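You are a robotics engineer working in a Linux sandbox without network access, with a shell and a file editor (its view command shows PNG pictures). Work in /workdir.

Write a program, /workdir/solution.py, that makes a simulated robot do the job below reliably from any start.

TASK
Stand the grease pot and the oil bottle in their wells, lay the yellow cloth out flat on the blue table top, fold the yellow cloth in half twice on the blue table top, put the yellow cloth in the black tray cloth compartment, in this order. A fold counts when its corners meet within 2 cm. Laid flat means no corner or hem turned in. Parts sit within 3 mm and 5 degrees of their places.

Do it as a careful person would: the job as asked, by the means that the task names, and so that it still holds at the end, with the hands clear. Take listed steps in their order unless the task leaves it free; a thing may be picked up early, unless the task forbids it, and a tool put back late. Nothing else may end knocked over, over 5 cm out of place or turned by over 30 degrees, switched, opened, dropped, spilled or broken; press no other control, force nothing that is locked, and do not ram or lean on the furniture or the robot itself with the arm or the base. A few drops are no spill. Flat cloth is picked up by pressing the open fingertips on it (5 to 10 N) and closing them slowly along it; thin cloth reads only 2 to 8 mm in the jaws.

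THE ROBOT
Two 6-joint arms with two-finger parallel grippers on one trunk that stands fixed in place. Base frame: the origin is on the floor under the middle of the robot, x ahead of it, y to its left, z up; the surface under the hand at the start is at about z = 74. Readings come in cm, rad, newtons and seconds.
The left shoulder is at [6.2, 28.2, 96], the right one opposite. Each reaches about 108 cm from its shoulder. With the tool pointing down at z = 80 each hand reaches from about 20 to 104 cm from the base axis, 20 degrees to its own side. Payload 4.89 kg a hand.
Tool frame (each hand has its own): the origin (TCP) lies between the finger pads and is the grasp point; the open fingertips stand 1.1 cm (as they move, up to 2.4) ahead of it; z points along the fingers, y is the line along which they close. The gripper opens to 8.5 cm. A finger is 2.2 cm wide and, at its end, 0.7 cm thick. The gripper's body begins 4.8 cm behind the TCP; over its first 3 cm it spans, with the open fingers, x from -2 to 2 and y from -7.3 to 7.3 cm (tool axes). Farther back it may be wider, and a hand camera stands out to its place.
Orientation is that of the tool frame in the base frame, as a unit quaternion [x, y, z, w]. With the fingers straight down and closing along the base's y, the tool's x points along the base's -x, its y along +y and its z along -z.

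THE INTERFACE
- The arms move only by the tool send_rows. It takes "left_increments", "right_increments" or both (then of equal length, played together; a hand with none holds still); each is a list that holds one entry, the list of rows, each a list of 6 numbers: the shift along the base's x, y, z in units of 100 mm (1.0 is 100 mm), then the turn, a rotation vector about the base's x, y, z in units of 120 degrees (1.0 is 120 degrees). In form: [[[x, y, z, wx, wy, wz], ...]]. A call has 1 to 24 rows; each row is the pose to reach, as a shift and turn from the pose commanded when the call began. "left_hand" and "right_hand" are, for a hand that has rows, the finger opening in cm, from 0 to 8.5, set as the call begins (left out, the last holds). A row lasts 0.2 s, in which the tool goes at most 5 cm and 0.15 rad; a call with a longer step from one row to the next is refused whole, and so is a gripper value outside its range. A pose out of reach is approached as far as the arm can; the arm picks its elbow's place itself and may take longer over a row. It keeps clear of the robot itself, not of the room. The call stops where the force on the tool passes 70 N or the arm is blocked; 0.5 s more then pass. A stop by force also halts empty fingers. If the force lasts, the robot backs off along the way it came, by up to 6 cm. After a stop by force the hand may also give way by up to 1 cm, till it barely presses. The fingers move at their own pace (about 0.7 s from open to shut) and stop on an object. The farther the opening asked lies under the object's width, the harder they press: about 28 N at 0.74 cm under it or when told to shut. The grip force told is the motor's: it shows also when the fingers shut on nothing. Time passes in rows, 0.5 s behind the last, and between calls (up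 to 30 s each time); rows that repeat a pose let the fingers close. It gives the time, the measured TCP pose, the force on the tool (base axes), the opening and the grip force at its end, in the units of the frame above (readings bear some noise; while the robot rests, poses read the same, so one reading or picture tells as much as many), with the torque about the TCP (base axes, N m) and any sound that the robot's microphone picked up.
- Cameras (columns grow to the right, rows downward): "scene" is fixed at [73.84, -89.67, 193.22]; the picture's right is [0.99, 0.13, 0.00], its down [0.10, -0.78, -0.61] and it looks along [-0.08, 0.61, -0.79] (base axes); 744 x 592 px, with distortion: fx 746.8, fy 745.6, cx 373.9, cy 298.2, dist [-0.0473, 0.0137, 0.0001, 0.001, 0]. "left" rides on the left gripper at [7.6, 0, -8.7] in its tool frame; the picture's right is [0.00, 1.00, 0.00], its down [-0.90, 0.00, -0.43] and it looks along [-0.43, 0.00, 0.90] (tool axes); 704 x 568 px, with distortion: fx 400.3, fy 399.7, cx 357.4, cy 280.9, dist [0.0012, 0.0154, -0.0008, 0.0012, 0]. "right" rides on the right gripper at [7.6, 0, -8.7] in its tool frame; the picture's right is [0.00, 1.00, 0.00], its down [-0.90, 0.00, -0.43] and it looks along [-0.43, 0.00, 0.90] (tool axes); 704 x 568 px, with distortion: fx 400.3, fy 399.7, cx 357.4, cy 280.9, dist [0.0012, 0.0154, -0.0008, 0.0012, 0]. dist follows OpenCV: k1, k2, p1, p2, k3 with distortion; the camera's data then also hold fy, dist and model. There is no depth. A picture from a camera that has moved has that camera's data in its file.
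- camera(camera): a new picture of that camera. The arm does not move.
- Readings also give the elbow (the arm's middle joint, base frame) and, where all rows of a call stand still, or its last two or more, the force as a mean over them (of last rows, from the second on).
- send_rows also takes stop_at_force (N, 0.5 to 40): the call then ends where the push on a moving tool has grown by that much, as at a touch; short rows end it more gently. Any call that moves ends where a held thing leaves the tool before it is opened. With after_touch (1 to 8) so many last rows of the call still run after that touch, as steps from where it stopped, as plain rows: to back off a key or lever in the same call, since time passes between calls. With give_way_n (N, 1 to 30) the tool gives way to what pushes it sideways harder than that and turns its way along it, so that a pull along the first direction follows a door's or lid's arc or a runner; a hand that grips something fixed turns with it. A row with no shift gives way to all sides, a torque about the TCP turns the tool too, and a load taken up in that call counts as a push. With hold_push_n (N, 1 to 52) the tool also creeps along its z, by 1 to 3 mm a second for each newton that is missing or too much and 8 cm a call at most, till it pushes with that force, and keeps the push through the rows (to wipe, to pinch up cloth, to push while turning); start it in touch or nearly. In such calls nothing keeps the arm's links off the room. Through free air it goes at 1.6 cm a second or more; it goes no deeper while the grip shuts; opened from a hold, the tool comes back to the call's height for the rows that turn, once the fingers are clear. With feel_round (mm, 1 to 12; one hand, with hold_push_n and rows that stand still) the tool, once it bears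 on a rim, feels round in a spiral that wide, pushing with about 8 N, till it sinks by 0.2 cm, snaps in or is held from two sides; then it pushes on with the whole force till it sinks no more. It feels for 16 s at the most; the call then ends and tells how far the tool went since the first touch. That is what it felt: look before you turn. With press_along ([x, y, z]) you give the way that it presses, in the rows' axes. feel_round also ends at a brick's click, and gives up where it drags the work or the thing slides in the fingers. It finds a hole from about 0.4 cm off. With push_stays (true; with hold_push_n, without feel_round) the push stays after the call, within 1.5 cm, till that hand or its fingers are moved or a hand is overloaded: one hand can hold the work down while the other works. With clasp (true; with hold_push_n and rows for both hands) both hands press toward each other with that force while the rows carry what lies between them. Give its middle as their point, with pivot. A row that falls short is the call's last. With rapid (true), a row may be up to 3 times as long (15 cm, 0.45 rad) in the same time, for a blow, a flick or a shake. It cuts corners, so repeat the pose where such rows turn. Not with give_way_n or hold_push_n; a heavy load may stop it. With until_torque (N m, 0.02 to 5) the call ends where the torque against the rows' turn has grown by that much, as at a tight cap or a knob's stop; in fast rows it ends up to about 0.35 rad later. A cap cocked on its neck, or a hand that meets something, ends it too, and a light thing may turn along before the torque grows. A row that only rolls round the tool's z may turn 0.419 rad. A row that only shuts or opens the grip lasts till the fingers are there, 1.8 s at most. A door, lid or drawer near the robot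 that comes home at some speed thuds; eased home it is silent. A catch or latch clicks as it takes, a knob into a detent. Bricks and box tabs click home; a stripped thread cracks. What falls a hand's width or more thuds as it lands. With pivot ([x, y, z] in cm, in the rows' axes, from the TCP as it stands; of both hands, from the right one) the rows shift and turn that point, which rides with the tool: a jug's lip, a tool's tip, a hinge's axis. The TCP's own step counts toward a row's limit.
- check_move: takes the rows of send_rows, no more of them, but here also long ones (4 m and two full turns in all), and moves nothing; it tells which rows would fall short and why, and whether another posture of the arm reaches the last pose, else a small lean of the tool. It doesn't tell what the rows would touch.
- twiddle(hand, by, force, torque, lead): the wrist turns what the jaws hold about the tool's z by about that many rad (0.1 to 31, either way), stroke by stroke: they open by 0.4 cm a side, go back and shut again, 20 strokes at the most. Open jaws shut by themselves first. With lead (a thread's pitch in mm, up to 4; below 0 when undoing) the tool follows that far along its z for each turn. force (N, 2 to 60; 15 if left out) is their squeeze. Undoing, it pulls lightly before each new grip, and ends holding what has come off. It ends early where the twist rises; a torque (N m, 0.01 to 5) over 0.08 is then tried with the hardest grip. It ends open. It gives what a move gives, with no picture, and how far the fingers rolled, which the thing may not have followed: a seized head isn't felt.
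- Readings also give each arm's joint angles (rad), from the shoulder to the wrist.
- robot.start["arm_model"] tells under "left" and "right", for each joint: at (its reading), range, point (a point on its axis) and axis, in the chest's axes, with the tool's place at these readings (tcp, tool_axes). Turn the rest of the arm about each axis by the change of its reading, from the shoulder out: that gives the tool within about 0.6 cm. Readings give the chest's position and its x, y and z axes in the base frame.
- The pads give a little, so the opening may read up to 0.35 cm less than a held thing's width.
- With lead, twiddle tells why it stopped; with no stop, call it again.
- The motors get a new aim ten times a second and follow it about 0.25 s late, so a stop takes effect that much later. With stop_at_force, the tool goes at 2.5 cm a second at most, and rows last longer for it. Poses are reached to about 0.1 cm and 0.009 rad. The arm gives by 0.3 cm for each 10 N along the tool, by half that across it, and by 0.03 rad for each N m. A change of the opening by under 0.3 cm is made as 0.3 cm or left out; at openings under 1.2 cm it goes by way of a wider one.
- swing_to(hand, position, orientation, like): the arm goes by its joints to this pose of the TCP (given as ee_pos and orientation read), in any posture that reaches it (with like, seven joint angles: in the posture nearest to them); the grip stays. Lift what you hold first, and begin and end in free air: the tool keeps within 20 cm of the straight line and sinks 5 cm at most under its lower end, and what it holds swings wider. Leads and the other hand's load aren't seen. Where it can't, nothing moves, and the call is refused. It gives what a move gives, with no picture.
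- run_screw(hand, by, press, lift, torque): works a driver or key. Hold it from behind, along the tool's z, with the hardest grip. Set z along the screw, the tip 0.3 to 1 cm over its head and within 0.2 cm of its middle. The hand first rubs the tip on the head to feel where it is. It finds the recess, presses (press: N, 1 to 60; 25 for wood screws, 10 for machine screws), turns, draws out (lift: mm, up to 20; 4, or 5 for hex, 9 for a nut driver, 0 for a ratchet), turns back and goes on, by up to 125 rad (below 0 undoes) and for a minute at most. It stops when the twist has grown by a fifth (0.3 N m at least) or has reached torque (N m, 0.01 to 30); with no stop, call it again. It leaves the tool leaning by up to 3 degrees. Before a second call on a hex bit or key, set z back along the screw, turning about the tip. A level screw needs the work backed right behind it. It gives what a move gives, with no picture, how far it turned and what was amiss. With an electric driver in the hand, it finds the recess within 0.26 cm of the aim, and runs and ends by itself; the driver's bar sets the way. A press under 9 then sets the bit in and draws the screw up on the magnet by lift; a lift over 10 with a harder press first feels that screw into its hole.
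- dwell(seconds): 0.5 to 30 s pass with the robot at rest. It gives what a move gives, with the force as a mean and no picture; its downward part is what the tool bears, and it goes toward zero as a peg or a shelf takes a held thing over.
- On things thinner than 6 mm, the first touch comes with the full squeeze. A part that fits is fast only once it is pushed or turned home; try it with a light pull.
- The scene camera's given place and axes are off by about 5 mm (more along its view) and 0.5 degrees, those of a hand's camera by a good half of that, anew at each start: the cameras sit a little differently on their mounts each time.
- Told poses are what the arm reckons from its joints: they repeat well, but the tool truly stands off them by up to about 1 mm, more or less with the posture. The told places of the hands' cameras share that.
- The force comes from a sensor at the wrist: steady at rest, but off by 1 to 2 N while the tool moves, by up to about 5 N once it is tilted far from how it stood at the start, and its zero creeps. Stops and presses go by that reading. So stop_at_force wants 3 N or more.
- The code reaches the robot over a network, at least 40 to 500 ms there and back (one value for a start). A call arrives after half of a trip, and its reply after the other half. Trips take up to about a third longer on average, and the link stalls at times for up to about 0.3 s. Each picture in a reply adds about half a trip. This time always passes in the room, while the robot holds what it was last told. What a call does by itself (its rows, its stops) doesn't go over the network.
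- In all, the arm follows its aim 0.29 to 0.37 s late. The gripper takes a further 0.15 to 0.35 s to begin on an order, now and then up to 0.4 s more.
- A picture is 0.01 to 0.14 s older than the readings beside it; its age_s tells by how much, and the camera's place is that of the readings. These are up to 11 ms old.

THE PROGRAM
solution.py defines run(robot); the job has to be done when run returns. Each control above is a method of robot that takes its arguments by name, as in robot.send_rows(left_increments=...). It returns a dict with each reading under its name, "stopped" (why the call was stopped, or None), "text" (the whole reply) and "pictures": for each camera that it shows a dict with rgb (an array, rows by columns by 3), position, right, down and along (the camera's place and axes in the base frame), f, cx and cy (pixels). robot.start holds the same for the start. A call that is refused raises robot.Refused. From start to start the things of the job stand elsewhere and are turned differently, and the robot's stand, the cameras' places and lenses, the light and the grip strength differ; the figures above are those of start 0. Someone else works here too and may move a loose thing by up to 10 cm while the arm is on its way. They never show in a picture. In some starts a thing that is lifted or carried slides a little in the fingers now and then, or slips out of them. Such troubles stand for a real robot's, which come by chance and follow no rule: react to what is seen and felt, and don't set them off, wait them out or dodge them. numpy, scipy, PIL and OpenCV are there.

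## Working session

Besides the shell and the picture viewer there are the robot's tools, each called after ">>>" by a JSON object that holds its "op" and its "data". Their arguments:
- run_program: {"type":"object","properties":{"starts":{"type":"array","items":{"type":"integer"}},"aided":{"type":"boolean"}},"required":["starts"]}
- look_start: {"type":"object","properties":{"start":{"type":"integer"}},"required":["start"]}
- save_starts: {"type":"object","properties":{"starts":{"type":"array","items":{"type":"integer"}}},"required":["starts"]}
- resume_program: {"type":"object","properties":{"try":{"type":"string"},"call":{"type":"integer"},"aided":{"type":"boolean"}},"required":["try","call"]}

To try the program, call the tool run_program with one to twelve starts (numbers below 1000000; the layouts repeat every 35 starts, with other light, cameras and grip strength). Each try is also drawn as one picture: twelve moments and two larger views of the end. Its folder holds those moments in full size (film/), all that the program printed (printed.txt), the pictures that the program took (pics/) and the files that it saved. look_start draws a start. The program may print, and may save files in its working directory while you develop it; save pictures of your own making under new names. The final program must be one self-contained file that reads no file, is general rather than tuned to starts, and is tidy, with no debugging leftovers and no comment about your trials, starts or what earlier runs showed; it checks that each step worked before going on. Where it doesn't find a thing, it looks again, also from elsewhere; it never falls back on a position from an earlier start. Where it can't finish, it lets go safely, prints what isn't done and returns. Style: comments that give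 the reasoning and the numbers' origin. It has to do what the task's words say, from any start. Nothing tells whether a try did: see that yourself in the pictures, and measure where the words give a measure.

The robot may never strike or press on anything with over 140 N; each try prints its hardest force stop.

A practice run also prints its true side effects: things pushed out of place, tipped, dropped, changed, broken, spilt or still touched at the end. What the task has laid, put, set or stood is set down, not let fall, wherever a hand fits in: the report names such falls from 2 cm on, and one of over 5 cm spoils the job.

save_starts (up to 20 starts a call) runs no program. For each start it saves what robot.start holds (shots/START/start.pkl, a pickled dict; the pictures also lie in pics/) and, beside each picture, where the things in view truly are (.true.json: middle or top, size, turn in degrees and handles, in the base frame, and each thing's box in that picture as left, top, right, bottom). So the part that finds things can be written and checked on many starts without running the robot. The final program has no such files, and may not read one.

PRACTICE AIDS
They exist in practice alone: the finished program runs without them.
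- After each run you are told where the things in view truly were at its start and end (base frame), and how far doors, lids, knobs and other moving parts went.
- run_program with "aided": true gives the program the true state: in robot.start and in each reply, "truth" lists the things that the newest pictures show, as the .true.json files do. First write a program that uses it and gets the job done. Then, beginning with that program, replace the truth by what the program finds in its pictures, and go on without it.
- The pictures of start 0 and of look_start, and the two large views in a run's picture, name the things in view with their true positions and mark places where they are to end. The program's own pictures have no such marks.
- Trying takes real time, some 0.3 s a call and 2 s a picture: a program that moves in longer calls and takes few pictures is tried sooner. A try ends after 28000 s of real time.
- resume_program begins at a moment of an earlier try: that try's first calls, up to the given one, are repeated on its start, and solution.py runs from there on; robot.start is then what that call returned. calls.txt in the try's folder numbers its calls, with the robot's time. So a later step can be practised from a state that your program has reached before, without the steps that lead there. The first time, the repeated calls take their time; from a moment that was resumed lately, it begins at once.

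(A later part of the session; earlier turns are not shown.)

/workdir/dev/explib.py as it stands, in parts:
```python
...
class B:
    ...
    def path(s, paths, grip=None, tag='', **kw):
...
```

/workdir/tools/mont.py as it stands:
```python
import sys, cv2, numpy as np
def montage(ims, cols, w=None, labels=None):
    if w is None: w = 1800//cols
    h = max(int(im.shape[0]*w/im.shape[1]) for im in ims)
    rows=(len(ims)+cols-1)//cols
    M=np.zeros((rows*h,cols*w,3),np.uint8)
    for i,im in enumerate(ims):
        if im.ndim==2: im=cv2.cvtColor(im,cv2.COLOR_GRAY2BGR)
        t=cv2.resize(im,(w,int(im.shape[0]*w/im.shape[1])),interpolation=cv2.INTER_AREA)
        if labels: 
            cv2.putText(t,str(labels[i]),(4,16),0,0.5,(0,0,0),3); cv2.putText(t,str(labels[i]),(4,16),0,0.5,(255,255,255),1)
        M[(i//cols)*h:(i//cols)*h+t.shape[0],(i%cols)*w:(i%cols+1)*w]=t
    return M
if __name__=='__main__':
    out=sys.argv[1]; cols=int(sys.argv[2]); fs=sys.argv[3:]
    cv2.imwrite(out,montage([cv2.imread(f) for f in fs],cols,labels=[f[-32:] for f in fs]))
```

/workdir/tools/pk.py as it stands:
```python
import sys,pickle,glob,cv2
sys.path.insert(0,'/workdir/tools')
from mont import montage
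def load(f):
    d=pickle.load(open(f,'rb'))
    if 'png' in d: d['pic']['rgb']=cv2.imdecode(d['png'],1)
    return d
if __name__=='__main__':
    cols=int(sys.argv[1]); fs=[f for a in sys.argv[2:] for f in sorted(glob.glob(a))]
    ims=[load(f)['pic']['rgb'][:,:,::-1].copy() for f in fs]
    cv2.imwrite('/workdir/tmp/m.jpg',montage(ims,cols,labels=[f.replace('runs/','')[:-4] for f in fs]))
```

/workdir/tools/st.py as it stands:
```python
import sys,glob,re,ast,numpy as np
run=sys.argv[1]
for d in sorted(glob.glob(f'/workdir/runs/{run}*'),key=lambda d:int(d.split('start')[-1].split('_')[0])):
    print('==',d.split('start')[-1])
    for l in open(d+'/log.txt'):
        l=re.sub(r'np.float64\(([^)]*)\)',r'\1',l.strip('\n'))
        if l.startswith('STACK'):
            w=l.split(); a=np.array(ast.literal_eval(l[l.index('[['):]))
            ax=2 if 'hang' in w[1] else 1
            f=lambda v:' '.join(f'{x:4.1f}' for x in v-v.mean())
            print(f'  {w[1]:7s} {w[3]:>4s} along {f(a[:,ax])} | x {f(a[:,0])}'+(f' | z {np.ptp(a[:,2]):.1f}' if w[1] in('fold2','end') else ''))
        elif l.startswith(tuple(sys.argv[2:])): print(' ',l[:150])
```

>>> {"op": "run_program", "data": {"starts": [8,43,78,113,148,183,218,253,288,323,358,393], "aided": true}}

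```text
start 8: the program ran to its end; ended at 161 s after 85 calls; force stops 0; side effects: none; picture: runs/017_start8/film.png
truly, at the start (base frame, cm): grease pot middle [80.8, 28.7, 76.7], turned -154.0 degrees; oil bottle middle [78.1, 16.1, 78.2], turned 113.0 degrees; yellow cloth middle [65.0, -6.3, 76.1], its own corners [[70.3, -15.7, 75.8], [66.1, -4.8, 74.1], [67.4, 5.9, 74.5], [52.6, -9.9, 74.1]], 25% lying open; blue table top top [64.8, -1.3, 74.0], turned 90.0 degrees; black tray cloth compartment top [52.0, 22.2, 74.4], turned 90.0 degrees; brown carton right bottom flap middle [38.3, 75.0, 74.5], turned to -0.0 degrees (shut 90.0, open 0.0); brown carton back bottom flap middle [37.9, 78.0, 75.1], turned to 0.0 degrees (shut 90.0, open 0.0); red tape gun middle [50.2, 54.4, 76.9], turned 10.0 degrees; brown carton back wall middle [46.8, 78.0, 75.1], turned to 178.0 degrees (shut 90.0, open 0.0); brown carton back top flap middle [55.7, 78.0, 75.1], turned to 0.0 degrees (shut 90.0, open 0.0); order label middle [69.3, 72.0, 81.5], turned -90.0 degrees; brown carton front bottom flap middle [37.9, 94.0, 74.2], turned to 0.0 degrees (shut 90.0, open 0.0); brown carton left bottom flap middle [38.3, 97.0, 74.8], turned to 0.0 degrees (shut 90.0, open 0.0); copper choke middle [66.5, -48.5, 75.8], turned -90.0 degrees; copper choke middle [59.5, -48.5, 75.8], turned -90.0 degrees; thumb nut middle [74.0, -48.5, 76.3], turned -90.0 degrees
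truly, at the end (base frame, cm): grease pot middle [80.8, 28.7, 76.7], turned -154.0 degrees; oil bottle middle [78.1, 16.1, 78.2], turned 113.0 degrees; yellow cloth middle [51.9, 25.0, 75.5], its own corners [[60.5, 19.3, 76.1], [58.6, 18.4, 74.5], [58.8, 17.3, 74.5], [58.9, 18.6, 75.8]], 22% lying open; blue table top top [64.8, -1.3, 74.0], turned 90.0 degrees; black tray cloth compartment top [52.0, 22.2, 74.4], turned 90.0 degrees; black tray middle [48.8, 22.2, 75.5], turned -90.0 degrees; copper choke middle [59.5, -48.5, 75.8], turned -90.0 degrees; red tape gun middle [50.2, 54.4, 76.9], turned 10.0 degrees; brush clip middle [59.5, -54.7, 75.5], turned -90.0 degrees; motor bearing middle [59.5, -61.0, 75.3], turned -90.0 degrees
truly, parts that move: brown carton right bottom flap turns from 90 (shut) to 0 (open) degrees: -0 at the start, -0 to -0 on the way, -0 at the end; brown carton back bottom flap turns from 90 (shut) to 0 (open) degrees: 0 at the start, 0 to 0 on the way, 0 at the end; brown carton back wall turns from 90 (shut) to 0 (open) degrees: 178 at the start, 178 to 178 on the way, 178 at the end; brown carton back top flap turns from 90 (shut) to 0 (open) degrees: 0 at the start, 0 to 0 on the way, 0 at the end; brown carton front bottom flap turns from 90 (shut) to 0 (open) degrees: 0 at the start, 0 to 0 on the way, 0 at the end; brown carton left bottom flap turns from 90 (shut) to 0 (open) degrees: 0 at the start, 0 to 0 on the way, 0 at the end

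start 43: the program ran to its end; ended at 168 s after 86 calls; force stops 0; side effects: none; picture: runs/017_start43/film.png
truly, at the start (base frame, cm): grease pot middle [80.8, 28.7, 76.7], turned -154.0 degrees; oil bottle middle [78.1, 16.1, 78.2], turned 113.0 degrees; yellow cloth middle [65.0, -6.3, 76.1], its own corners [[70.3, -15.7, 75.8], [66.1, -4.8, 74.1], [67.4, 5.9, 74.5], [52.6, -9.9, 74.1]], 25% lying open; blue table top top [64.8, -1.3, 74.0], turned 90.0 degrees; black tray cloth compartment top [52.0, 22.2, 74.4], turned 90.0 degrees; black tray middle [48.8, 22.2, 75.5], turned -90.0 degrees; red tape gun middle [50.2, 54.4, 76.9], turned 10.0 degrees
truly, at the end (base frame, cm): grease pot middle [80.8, 28.7, 76.7], turned -154.0 degrees; oil bottle middle [78.1, 16.1, 78.2], turned 113.0 degrees; yellow cloth middle [51.6, 20.6, 75.3], its own corners [[59.0, 27.7, 74.5], [57.6, 27.1, 76.0], [57.2, 30.4, 74.6], [59.2, 27.0, 74.6]], 24% lying open; blue table top top [64.8, -1.3, 74.0], turned 90.0 degrees; black tray cloth compartment top [52.0, 22.2, 74.4], turned 90.0 degrees; black tray middle [48.8, 22.2, 75.5], turned -90.0 degrees; copper choke middle [59.5, -48.5, 75.8], turned -90.0 degrees; red tape gun middle [50.2, 54.4, 76.9], turned 10.0 degrees; brush clip middle [59.5, -54.7, 75.5], turned -90.0 degrees; motor bearing middle [59.5, -61.0, 75.3], turned -90.0 degrees

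start 78: the program ran to its end; ended at 155 s after 83 calls; force stops 0; side effects: none; picture: runs/017_start78/film.png
truly, at the start (base frame, cm): grease pot middle [80.8, 28.7, 76.7], turned -154.0 degrees; oil bottle middle [78.1, 16.1, 78.2], turned 113.0 degrees; yellow cloth middle [65.0, -6.2, 76.1], its own corners [[70.4, -15.7, 75.8], [66.1, -4.8, 74.1], [67.4, 5.9, 74.5], [52.6, -9.9, 74.1]], 25% lying open; blue table top top [64.8, -1.3, 74.0], turned 90.0 degrees; black tray cloth compartment top [52.0, 22.2, 74.4], turned 90.0 degrees; black tray middle [48.8, 22.2, 75.5], turned -90.0 degrees; red tape gun middle [50.2, 54.4, 76.9], turned 10.0 degrees
truly, at the end (base frame, cm): grease pot middle [80.8, 28.7, 76.7], turned -154.0 degrees; oil bottle middle [78.1, 16.1, 78.2], turned 113.0 degrees; yellow cloth middle [51.2, 21.9, 75.4], its own corners [[57.5, 28.9, 76.5], [55.8, 30.8, 74.5], [59.4, 27.9, 74.5], [57.5, 28.6, 76.0]], 23% lying open; blue table top top [64.8, -1.3, 74.0], turned 90.0 degrees; black tray cloth compartment top [52.0, 22.2, 74.4], turned 90.0 degrees; black tray middle [48.8, 22.2, 75.5], turned -90.0 degrees; red tape gun middle [50.2, 54.4, 76.9], turned 10.0 degrees; copper choke middle [59.5, -48.5, 75.8], turned -90.0 degrees; brush clip middle [59.5, -54.7, 75.5], turned -90.0 degrees; motor bearing middle [59.5, -61.0, 75.3], turned -90.0 degrees

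start 113: the program ran to its end; ended at 180 s after 83 calls; force stops 0; side effects: none; picture: runs/017_start113/film.png
truly, at the start (base frame, cm): grease pot middle [80.8, 28.7, 76.7], turned -154.0 degrees; oil bottle middle [78.1, 16.1, 78.2], turned 113.0 degrees; yellow cloth middle [65.0, -6.3, 76.1], its own corners [[70.3, -15.7, 75.8], [66.1, -4.8, 74.1], [67.4, 5.9, 74.5], [52.6, -9.9, 74.1]], 25% lying open; blue table top top [64.8, -1.3, 74.0], turned 90.0 degrees; black tray cloth compartment top [52.0, 22.2, 74.4], turned 90.0 degrees; red tape gun middle [50.2, 54.4, 76.9], turned 10.0 degrees; black tray middle [48.8, 22.2, 75.5], turned -90.0 degrees; order label middle [69.3, 72.0, 81.5], turned -90.0 degrees; copper choke middle [59.5, -48.5, 75.8], turned -90.0 degrees
truly, at the end (base frame, cm): grease pot middle [80.8, 28.7, 76.7], turned -154.0 degrees; oil bottle middle [78.1, 16.1, 78.2], turned 113.0 degrees; yellow cloth middle [53.6, 22.1, 75.7], its own corners [[48.2, 29.5, 74.5], [45.8, 28.7, 75.5], [45.0, 28.5, 74.6], [47.7, 28.1, 74.5]], 25% lying open; blue table top top [64.8, -1.3, 74.0], turned 90.0 degrees; black tray cloth compartment top [52.0, 22.2, 74.4], turned 90.0 degrees; black tray middle [48.8, 22.2, 75.5], turned -90.0 degrees; copper choke middle [59.5, -48.5, 75.8], turned -90.0 degrees; red tape gun middle [50.2, 54.4, 76.9], turned 10.0 degrees; brush clip middle [59.5, -54.7, 75.5], turned -90.0 degrees; motor bearing middle [59.5, -61.0, 75.3], turned -90.0 degrees

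start 148: the program ran to its end; ended at 156 s after 83 calls; force stops 0; side effects: none; picture: runs/017_start148/film.png
truly, at the start (base frame, cm): grease pot middle [80.8, 28.7, 76.7], turned -154.0 degrees; oil bottle middle [78.1, 16.1, 78.2], turned 113.0 degrees; yellow cloth middle [65.0, -6.3, 76.1], its own corners [[70.3, -15.7, 75.8], [66.1, -4.8, 74.1], [67.4, 5.9, 74.5], [52.6, -9.9, 74.1]], 25% lying open; blue table top top [64.8, -1.3, 74.0], turned 90.0 degrees; black tray cloth compartment top [52.0, 22.2, 74.4], turned 90.0 degrees; black tray middle [48.8, 22.2, 75.5], turned -90.0 degrees; red tape gun middle [50.2, 54.4, 76.9], turned 10.0 degrees
truly, at the end (base frame, cm): grease pot middle [80.8, 28.7, 76.7], turned -154.0 degrees; oil bottle middle [78.1, 16.1, 78.2], turned 113.0 degrees; yellow cloth middle [52.1, 22.4, 75.7], its own corners [[58.7, 31.4, 75.8], [51.7, 12.1, 74.9], [58.2, 31.2, 74.5], [58.2, 31.3, 75.4]], 22% lying open; blue table top top [64.8, -1.3, 74.0], turned 90.0 degrees; black tray cloth compartment top [52.1, 22.3, 74.4], turned 90.0 degrees; black tray middle [48.8, 22.3, 75.5], turned -90.0 degrees; copper choke middle [59.5, -48.5, 75.8], turned -90.0 degrees; red tape gun middle [50.2, 54.4, 76.9], turned 10.0 degrees; brush clip middle [59.5, -54.7, 75.5], turned -90.0 degrees; motor bearing middle [59.5, -61.0, 75.3], turned -90.0 degrees

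start 183: the program ran to its end; ended at 166 s after 83 calls; force stops 0; side effects: none; picture: runs/017_start183/film.png
truly, at the start (base frame, cm): grease pot middle [80.8, 28.7, 76.7], turned -154.0 degrees; oil bottle middle [78.1, 16.1, 78.2], turned 113.0 degrees; yellow cloth middle [65.0, -6.3, 76.1], its own corners [[70.3, -15.7, 75.8], [66.1, -4.8, 74.1], [67.4, 5.9, 74.5], [52.6, -9.9, 74.1]], 25% lying open; blue table top top [64.8, -1.3, 74.0], turned 90.0 degrees; black tray cloth compartment top [52.0, 22.2, 74.4], turned 90.0 degrees; black tray middle [48.8, 22.2, 75.5], turned -90.0 degrees; red tape gun middle [50.2, 54.4, 76.9], turned 10.0 degrees; copper choke middle [59.5, -48.5, 75.8], turned -90.0 degrees
truly, at the end (base frame, cm): grease pot middle [80.8, 28.7, 76.7], turned -154.0 degrees; oil bottle middle [78.1, 16.1, 78.2], turned 113.0 degrees; yellow cloth middle [52.8, 23.5, 75.3], its own corners [[47.0, 30.1, 74.5], [46.2, 31.6, 76.2], [43.8, 30.5, 74.5], [46.5, 30.8, 74.5]], 24% lying open; blue table top top [64.8, -1.3, 74.0], turned 90.0 degrees; black tray cloth compartment top [52.1, 22.4, 74.4], turned 90.0 degrees; black tray middle [48.8, 22.4, 75.5], turned -90.0 degrees; red tape gun middle [50.2, 54.4, 76.9], turned 10.0 degrees; copper choke middle [59.5, -48.5, 75.8], turned -90.0 degrees; brush clip middle [59.5, -54.7, 75.5], turned -90.0 degrees; motor bearing middle [59.5, -61.0, 75.3], turned -90.0 degrees

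start 218: the program ran to its end; ended at 156 s after 85 calls; force stops 0; side effects: none; picture: runs/017_start218/film.png
truly, at the start (base frame, cm): grease pot middle [80.8, 28.7, 76.7], turned -154.0 degrees; oil bottle middle [78.1, 16.1, 78.2], turned 113.0 degrees; yellow cloth middle [65.0, -6.3, 76.1], its own corners [[70.3, -15.7, 75.8], [66.1, -4.8, 74.1], [67.4, 5.9, 74.5], [52.6, -9.9, 74.1]], 25% lying open; blue table top top [64.8, -1.3, 74.0], turned 90.0 degrees; black tray cloth compartment top [52.0, 22.2, 74.4], turned 90.0 degrees; red tape gun middle [50.2, 54.4, 76.9], turned 10.0 degrees; copper choke middle [66.5, -48.5, 75.8], turned -90.0 degrees; copper choke middle [59.5, -48.5, 75.8], turned -90.0 degrees; thumb nut middle [74.0, -48.5, 76.3], turned -90.0 degrees; order label middle [69.3, 72.0, 81.5], turned -90.0 degrees; black tray middle [48.8, 22.2, 75.5], turned -90.0 degrees; motor brush middle [66.5, -54.7, 75.7], turned -90.0 degrees; thumb nut middle [74.0, -54.5, 76.3], turned -90.0 degrees; brush clip middle [59.5, -54.7, 75.5], turned -90.0 degrees; label feeder middle [71.9, 72.0, 77.7], turned -90.0 degrees
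truly, at the end (base frame, cm): grease pot middle [80.8, 28.7, 76.7], turned -154.0 degrees; oil bottle middle [78.1, 16.1, 78.2], turned 113.0 degrees; yellow cloth middle [51.8, 24.5, 75.5], its own corners [[60.6, 19.3, 75.3], [57.8, 17.0, 74.5], [58.3, 15.9, 74.6], [60.1, 19.3, 75.0]], 23% lying open; blue table top top [64.8, -1.3, 74.0], turned 90.0 degrees; black tray cloth compartment top [52.1, 22.2, 74.4], turned 90.0 degrees; black tray middle [48.8, 22.2, 75.5], turned -90.0 degrees; copper choke middle [59.5, -48.5, 75.8], turned -90.0 degrees; red tape gun middle [50.2, 54.4, 76.9], turned 10.0 degrees; brush clip middle [59.5, -54.7, 75.5], turned -90.0 degrees; motor bearing middle [59.5, -61.0, 75.3], turned -90.0 degrees

start 253: the program ran to its end; ended at 178 s after 86 calls; force stops 0; side effects: none; picture: runs/017_start253/film.png
truly, at the start (base frame, cm): grease pot middle [80.8, 28.7, 76.7], turned -154.0 degrees; oil bottle middle [78.1, 16.1, 78.2], turned 113.0 degrees; yellow cloth middle [65.0, -6.3, 76.1], its own corners [[70.3, -15.7, 75.8], [66.1, -4.8, 74.1], [67.4, 5.9, 74.5], [52.6, -9.9, 74.1]], 25% lying open; blue table top top [64.8, -1.3, 74.0], turned 90.0 degrees; black tray cloth compartment top [52.0, 22.2, 74.4], turned 90.0 degrees; red tape gun middle [50.2, 54.4, 76.9], turned 10.0 degrees; black tray middle [48.8, 22.2, 75.5], turned -90.0 degrees; order label middle [69.3, 72.0, 81.5], turned -90.0 degrees; label feeder middle [71.9, 72.0, 77.7], turned -90.0 degrees; copper choke middle [59.5, -48.5, 75.8], turned -90.0 degrees
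truly, at the end (base frame, cm): grease pot middle [80.8, 28.7, 76.7], turned -154.0 degrees; oil bottle middle [78.1, 16.1, 78.2], turned 113.0 degrees; yellow cloth middle [52.5, 20.7, 75.5], its own corners [[59.6, 27.9, 74.5], [59.8, 27.1, 75.8], [59.7, 28.8, 74.8], [58.1, 28.1, 74.6]], 23% lying open; blue table top top [64.8, -1.3, 74.0], turned 90.0 degrees; black tray cloth compartment top [52.0, 22.2, 74.4], turned 90.0 degrees; black tray middle [48.8, 22.2, 75.5], turned -90.0 degrees; copper choke middle [59.5, -48.5, 75.8], turned -90.0 degrees; red tape gun middle [50.2, 54.4, 76.9], turned 10.0 degrees; brush clip middle [59.5, -54.7, 75.5], turned -90.0 degrees; motor bearing middle [59.5, -61.0, 75.3], turned -90.0 degrees

start 288: the program ran to its end; ended at 129 s after 61 calls; force stops 0; side effects: none; picture: runs/017_start288/film.png
truly, at the start (base frame, cm): grease pot middle [80.8, 28.7, 76.7], turned -154.0 degrees; oil bottle middle [78.1, 16.1, 78.2], turned 113.0 degrees; yellow cloth middle [65.0, -6.2, 76.1], its own corners [[70.4, -15.7, 75.8], [66.1, -4.8, 74.1], [67.4, 5.9, 74.5], [52.6, -9.9, 74.1]], 25% lying open; blue table top top [64.8, -1.3, 74.0], turned 90.0 degrees; black tray cloth compartment top [52.0, 22.2, 74.4], turned 90.0 degrees; black tray middle [48.8, 22.2, 75.5], turned -90.0 degrees; red tape gun middle [50.2, 54.4, 76.9], turned 10.0 degrees
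truly, at the end (base frame, cm): grease pot middle [80.8, 28.7, 76.7], turned -154.0 degrees; oil bottle middle [78.1, 16.1, 78.2], turned 113.0 degrees; yellow cloth middle [56.3, -12.5, 74.8], its own corners [[64.1, -18.5, 75.9], [62.1, -20.2, 74.1], [61.9, -23.0, 74.1], [63.5, -17.2, 75.1]], 27% lying open; blue table top top [64.8, -1.3, 74.0], turned 90.0 degrees; black tray cloth compartment top [52.0, 22.2, 74.4], turned 90.0 degrees; copper choke middle [59.5, -48.5, 75.8], turned -90.0 degrees; brush clip middle [59.5, -54.7, 75.5], turned -90.0 degrees; black tray middle [48.8, 22.2, 75.5], turned -90.0 degrees; motor bearing middle [59.5, -61.0, 75.3], turned -90.0 degrees

start 323: the program ran to its end; ended at 192 s after 83 calls; force stops 0; side effects: none; picture: runs/017_start323/film.png
truly, at the start (base frame, cm): grease pot middle [80.8, 28.7, 76.7], turned -154.0 degrees; oil bottle middle [78.1, 16.1, 78.2], turned 113.0 degrees; yellow cloth middle [65.0, -6.2, 76.1], its own corners [[70.4, -15.7, 75.8], [66.1, -4.8, 74.1], [67.4, 5.9, 74.5], [52.6, -9.9, 74.1]], 25% lying open; blue table top top [64.8, -1.3, 74.0], turned 90.0 degrees; black tray cloth compartment top [52.0, 22.2, 74.4], turned 90.0 degrees; black tray middle [48.8, 22.2, 75.5], turned -90.0 degrees; red tape gun middle [50.2, 54.4, 76.9], turned 10.0 degrees; copper choke middle [66.5, -48.5, 75.8], turned -90.0 degrees; copper choke middle [59.5, -48.5, 75.8], turned -90.0 degrees; thumb nut middle [74.0, -48.5, 76.3], turned -90.0 degrees
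truly, at the end (base frame, cm): grease pot middle [80.8, 28.7, 76.7], turned -154.0 degrees; oil bottle middle [78.1, 16.1, 78.2], turned 113.0 degrees; yellow cloth middle [53.2, 23.4, 75.6], its own corners [[57.5, 16.7, 75.1], [45.1, 27.8, 76.6], [44.7, 28.2, 74.5], [57.7, 17.6, 75.0]], 22% lying open; blue table top top [64.8, -1.3, 74.0], turned 90.0 degrees; black tray cloth compartment top [52.0, 22.2, 74.4], turned 90.0 degrees; black tray middle [48.8, 22.2, 75.5], turned -90.0 degrees; copper choke middle [59.5, -48.5, 75.8], turned -90.0 degrees; red tape gun middle [50.2, 54.4, 76.9], turned 10.0 degrees; brush clip middle [59.5, -54.7, 75.5], turned -90.0 degrees; motor bearing middle [59.5, -61.0, 75.3], turned -90.0 degrees

start 358: the program ran to its end; ended at 182 s after 83 calls; force stops 0; side effects: none; picture: runs/017_start358/film.png
truly, at the start (base frame, cm): grease pot middle [80.8, 28.7, 76.7], turned -154.0 degrees; oil bottle middle [78.1, 16.1, 78.2], turned 113.0 degrees; yellow cloth middle [65.0, -6.2, 76.1], its own corners [[70.4, -15.7, 75.8], [66.1, -4.8, 74.1], [67.4, 5.9, 74.5], [52.6, -9.9, 74.1]], 25% lying open; blue table top top [64.8, -1.3, 74.0], turned 90.0 degrees; black tray cloth compartment top [52.0, 22.2, 74.4], turned 90.0 degrees; black tray middle [48.8, 22.2, 75.5], turned -90.0 degrees; red tape gun middle [50.2, 54.4, 76.9], turned 10.0 degrees
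truly, at the end (base frame, cm): grease pot middle [80.8, 28.7, 76.7], turned -154.0 degrees; oil bottle middle [78.1, 16.1, 78.2], turned 113.0 degrees; yellow cloth middle [50.9, 18.1, 75.5], its own corners [[56.5, 32.7, 74.5], [58.8, 11.0, 76.3], [59.3, 8.9, 74.6], [55.0, 32.1, 74.6]], 35% lying open; blue table top top [64.8, -1.3, 74.0], turned 90.0 degrees; black tray cloth compartment top [52.1, 22.4, 74.4], turned 90.0 degrees; black tray middle [48.8, 22.3, 75.5], turned -90.0 degrees; copper choke middle [59.5, -48.5, 75.8], turned -90.0 degrees; red tape gun middle [50.2, 54.4, 76.9], turned 10.0 degrees; brush clip middle [59.5, -54.7, 75.5], turned -90.0 degrees; motor bearing middle [59.5, -61.0, 75.3], turned -90.0 degrees

start 393: the program ran to its end; ended at 174 s after 83 calls; force stops 0; side effects: none; picture: runs/017_start393/film.png
truly, at the start (base frame, cm): grease pot middle [80.8, 28.7, 76.7], turned -154.0 degrees; oil bottle middle [78.1, 16.1, 78.2], turned 113.0 degrees; yellow cloth middle [65.0, -6.3, 76.1], its own corners [[70.3, -15.7, 75.8], [66.1, -4.8, 74.1], [67.4, 5.9, 74.5], [52.6, -9.9, 74.1]], 25% lying open; blue table top top [64.8, -1.3, 74.0], turned 90.0 degrees; black tray cloth compartment top [52.0, 22.2, 74.4], turned 90.0 degrees; red tape gun middle [50.2, 54.4, 76.9], turned 10.0 degrees; black tray middle [48.8, 22.2, 75.5], turned -90.0 degrees; order label middle [69.3, 72.0, 81.5], turned -90.0 degrees; copper choke middle [59.5, -48.5, 75.8], turned -90.0 degrees
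truly, at the end (base frame, cm): grease pot middle [80.8, 28.7, 76.7], turned -154.0 degrees; oil bottle middle [78.1, 16.1, 78.2], turned 113.0 degrees; yellow cloth middle [51.9, 22.3, 75.0], its own corners [[46.8, 28.7, 74.5], [45.5, 31.7, 76.1], [45.9, 29.2, 74.5], [46.5, 28.3, 74.5]], 28% lying open; blue table top top [64.8, -1.3, 74.0], turned 90.0 degrees; black tray cloth compartment top [52.1, 22.3, 74.4], turned 90.0 degrees; black tray middle [48.8, 22.3, 75.5], turned -90.0 degrees; red tape gun middle [50.2, 54.4, 76.9], turned 10.0 degrees; copper choke middle [59.5, -48.5, 75.8], turned -90.0 degrees; brush clip middle [59.5, -54.7, 75.5], turned -90.0 degrees; motor bearing middle [59.5, -61.0, 75.3], turned -90.0 degrees
```

```bash
cd /workdir && python3 tools/st.py 017 FOLD1 TOP REGRIP EXC Trace | grep -v hang | cut -c1-130; python3 tools/pk.py 6 'runs/017_start8/p*packet.pkl' >/dev/null; python3 - <<'E'
import sys,glob,cv2,numpy as np
sys.path.insert(0,'/workdir/tools')
from pk import *
ds=sorted(glob.glob('/workdir/runs/017*'),key=lambda d:int(d.split('start')[-1]))
ims=[];lab=[]
for half in (ds[:6],ds[6:]):
  for t in ('packet','plowed','end0'):
    for d in half:
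        f=sorted(glob.glob(f'{d}/p*{t}.pkl'))
        im=load(f[-1])['pic']['rgb'][:,:,::-1].copy() if f else np.zeros((568,704,3),np.uint8)
        ims.append(im[60:460,130:580] if t!='plowed' else im[168:568,130:580]); lab.append(d.split('start')[-1]+' '+t)
cv2.imwrite('/workdir/tmp/m.jpg',montage(ims,6,w=260,labels=lab))
E
```

```text
== 8
  FOLD1 [np.int64(2), np.int64(3)] [np.int64(1), np.int64(0)] [[-0.3, -1.3, 1.3], [0.1, -0.8, 0.5]]
  fold2    3.0 along  0.7 -1.1  0.0  0.3 | x -0.3 -0.8 -0.0  1.2 | z 1.7
  TOP 76.9 [np.int64(1), np.int64(2), np.int64(3), np.int64(0)]
  REGRIP nose 0.06 0.84 41.1
  end      3.1 along  0.0 -1.1  0.2  0.9 | x -0.6 -0.4 -0.3  1.3 | z 1.6
  TOP 78.6
== 43
  FOLD1 [np.int64(2), np.int64(3)] [np.int64(1), np.int64(0)] [[-0.1, -1.2, 1.0], [0.0, -0.9, 0.5]]
  fold2    5.1 along -1.4 -0.6  3.0 -0.9 | x  1.0 -0.0 -1.3  0.4 | z 2.0
  TOP 77.3 [np.int64(0), np.int64(3), np.int64(2), np.int64(1)]
  REGRIP nose 0.06 0.6 12.3
  end      3.9 along -0.3 -1.1  2.4 -0.9 | x  0.8  0.9 -1.1 -0.7 | z 1.5
  TOP 78.9
== 78
  FOLD1 [np.int64(2), np.int64(3)] [np.int64(1), np.int64(0)] [[0.1, -1.2, 1.1], [0.0, -1.0, 0.5]]
  fold2    5.7 along  2.5 -3.0  0.4  0.2 | x -0.6 -1.9  0.9  1.7 | z 1.5
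  TOP 77.4 [np.int64(1), np.int64(2), np.int64(3), np.int64(0)]
  REGRIP fold 0.06 0.43 7.5
  end      4.6 along  1.8 -1.2 -0.5 -0.1 | x -1.8  1.9 -0.0 -0.0 | z 2.0
  TOP 77.7
== 113
  FOLD1 [np.int64(2), np.int64(3)] [np.int64(1), np.int64(0)] [[0.1, -1.2, 1.1], [0.1, -0.8, 0.5]]
  fold2    2.5 along -0.9 -0.5  1.5 -0.1 | x  0.5 -0.2 -0.2 -0.0 | z 1.6
  TOP 77.2 [np.int64(0), np.int64(3), np.int64(2), np.int64(1)]
  REGRIP fold 0.06 0.41 6.9
  end      3.4 along  0.8 -0.6 -0.2 -0.0 | x  1.5  1.0 -1.7 -0.9 | z 1.0
  TOP 78.3
== 148
  FOLD1 [np.int64(2), np.int64(3)] [np.int64(1), np.int64(0)] [[0.0, -1.3, 1.2], [0.1, -0.9, 0.5]]
  fold2    2.5 along  1.2 -0.8 -0.1 -0.3 | x  0.5  0.4 -0.7 -0.3 | z 1.8
  TOP 77.7 [np.int64(1), np.int64(2), np.int64(3), np.int64(0)]
  REGRIP hem 0.06 0.35 23.9
  end     20.5 along -14.4  4.7  4.8  4.9 | x -5.0  1.5  1.5  2.0 | z 1.3
  TOP 78.9
== 183
  FOLD1 [np.int64(2), np.int64(3)] [np.int64(1), np.int64(0)] [[-0.1, -1.4, 1.2], [0.1, -0.8, 0.5]]
  fold2    3.8 along -1.5 -0.8  2.1  0.0 | x  0.8  0.1 -0.3 -0.5 | z 1.7
  TOP 77.2 [np.int64(0), np.int64(3), np.int64(2), np.int64(1)]
  REGRIP hem 0.06 0.35 32.0
  end      3.2 along -0.7  0.0 -0.2  0.8 | x  1.1  0.6 -2.1  0.3 | z 1.7
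  TOP 78.5
== 218
  FOLD1 [np.int64(2), np.int64(3)] [np.int64(1), np.int64(0)] [[0.0, -1.1, 1.2], [0.0, -0.9, 0.5]]
  fold2    3.5 along  1.8 -1.5 -0.1 -0.3 | x  0.1 -1.1  0.2  0.7 | z 1.1
  TOP 77.1 [np.int64(1), np.int64(2), np.int64(3), np.int64(0)]
  REGRIP nose 0.14 0.51 43.9
  end      4.2 along -0.9 -2.0  1.4  1.4 | x -1.4 -0.9  0.9  1.4 | z 0.8
  TOP 78.1
== 253
  FOLD1 [np.int64(2), np.int64(3)] [np.int64(1), np.int64(0)] [[-0.4, -0.9, 0.9], [0.0, -0.8, 0.5]]
  fold2    3.6 along -1.6 -0.2  1.9 -0.0 | x  0.6 -0.2 -0.2 -0.3 | z 1.5
  TOP 77.2 [np.int64(0), np.int64(3), np.int64(2), np.int64(1)]
  REGRIP nose 0.14 0.49 39.6
  end      2.3 along -0.1  0.1  0.8 -0.9 | x  0.3 -1.2  0.4  0.5 | z 1.3
  TOP 78.8
== 288
  FOLD1 [np.int64(2), np.int64(3)] [np.int64(1), np.int64(0)] [[-0.1, -1.2, 1.0], [1.2, -1.8, 0.7]]
  fold2    6.1 along -0.5 -3.3  2.5  1.2 | x -0.8 -1.0  0.6  1.2 | z 1.8
  TOP 76.6 [np.int64(1), np.int64(2), np.int64(3), np.int64(0)]
== 323
  FOLD1 [np.int64(2), np.int64(3)] [np.int64(1), np.int64(0)] [[-0.3, -1.0, 0.9], [1.0, -1.1, 1.0]]
  fold2    5.9 along -1.9 -1.2  3.0  0.2 | x  1.9 -0.2 -1.4 -0.3 | z 2.0
  TOP 77.2 [np.int64(0), np.int64(3), np.int64(2), np.int64(1)]
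  REGRIP fold 0.14 0.24 43.2
  end     17.2 along -5.9 -5.0  5.6  5.2 | x  6.2  6.5 -6.5 -6.1 | z 2.1
  TOP 79.4
== 358
  FOLD1 [np.int64(2), np.int64(3)] [np.int64(1), np.int64(0)] [[0.2, -1.3, 1.2], [0.0, -0.8, 0.5]]
  fold2    6.0 along  2.9 -3.1  0.2  0.1 | x -0.9 -1.0  0.8  1.2 | z 1.1
  TOP 77.5 [np.int64(1), np.int64(2), np.int64(3), np.int64(0)]
  REGRIP hem 0.14 1.0 24.4
  end     24.0 along -10.2 -12.3 10.9 11.5 | x  1.4  1.9 -2.4 -0.9 | z 1.8
  TOP 78.2
== 393
  FOLD1 [np.int64(2), np.int64(3)] [np.int64(1), np.int64(0)] [[-0.2, -1.1, 1.2], [0.7, -1.5, 1.1]]
  fold2    3.9 along -1.6 -1.4  2.3  0.8 | x  0.5 -1.0  0.4  0.2 | z 1.9
  TOP 76.4 [np.int64(0), np.int64(3), np.int64(2), np.int64(1)]
  REGRIP hem 0.14 0.35 43.9
  end      3.9 along -0.8 -1.2 -0.3  2.2 | x  0.6  0.3 -0.3 -0.7 | z 1.6
  TOP 76.4
```

View /workdir/tmp/m.jpg

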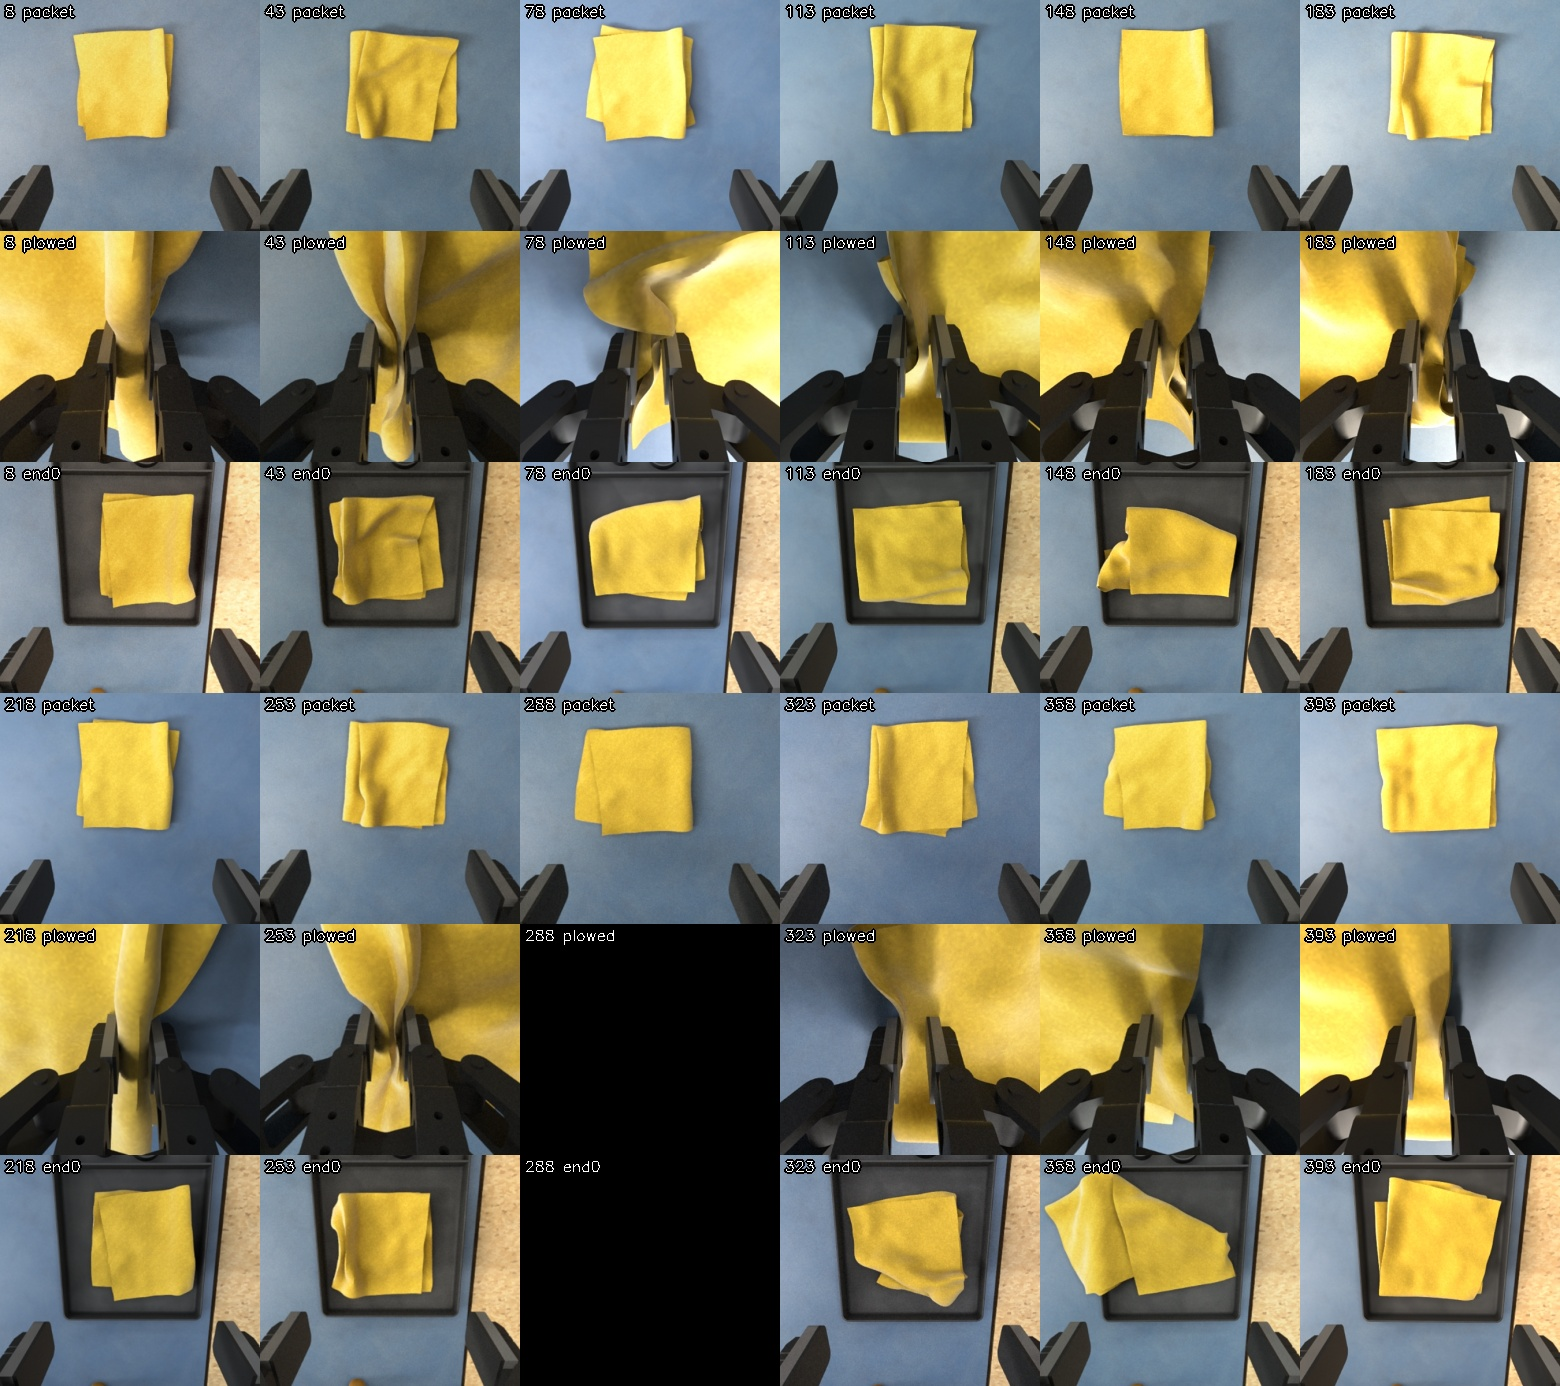

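```bash
cd /workdir && grep -h -A0 "^LAID" runs/017*/log.txt runs/016*/log.txt | sed 's/np.float64(\([^)]*\))/\1/g' | head -14; grep -h "^FLAT" runs/017_start8/log.txt runs/017_start43/log.txt runs/017_start78/log.txt| sed 's/.*} //'; grep -h "LAID" runs/01[12]*/log.txt | head -3; python3 tools/pk.py 4 'runs/017_start8/p*first0.pkl' 'runs/017_start8/p*fold10.pkl' 'runs/016_start8/p*first0.pkl' 'runs/016_start8/p*fold10.pkl' 'runs/016_start8/p*pinched2.pkl' 'runs/016_start8/p*hang2.pkl' 'runs/016_start8/p*packet0.pkl' 'runs/016_start8/p*hover.pkl'
```

```text
LAID (0.98, [30.9, 31.1, 30.7, 31.3], [45.0, 42.7], [0.0, 1.2, 0.2, 0.0])
--
LAID (0.99, [30.9, 31.2, 30.6, 31.4], [45.0, 42.8], [0.0, 1.2, 0.2, 0.0])
--
LAID (0.98, [31.0, 31.2, 30.9, 31.4], [45.0, 43.0], [0.0, 1.2, 0.4, 0.0])
--
LAID (0.98, [30.9, 31.0, 30.6, 31.3], [44.8, 42.7], [0.0, 1.2, 0.2, 0.0])
--
LAID (0.98, [30.9, 31.2, 30.5, 31.4], [44.8, 42.9], [0.0, 1.2, 0.2, 0.0])
--
LAID (0.98, [30.9, 31.0, 30.2, 30.7], [44.9, 41.9], [0.1, 1.2, 0.2, 0.0])
--
LAID (0.98, [30.9, 31.1, 30.2, 30.6], [44.9, 41.9], [0.0, 1.1, 0.2, 0.0])
--
[[75.1, -29.7, 74.1], [75.8, 1.3, 75.3], [44.8, 3.6, 74.4], [43.8, -27.1, 74.1]]
[[75.0, -29.6, 74.1], [76.0, 1.3, 75.3], [45.1, 3.9, 74.3], [43.7, -26.8, 74.1]]
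[[75.1, -29.4, 74.1], [75.9, 1.5, 75.2], [44.9, 3.8, 74.3], [43.8, -26.8, 74.1]]
```

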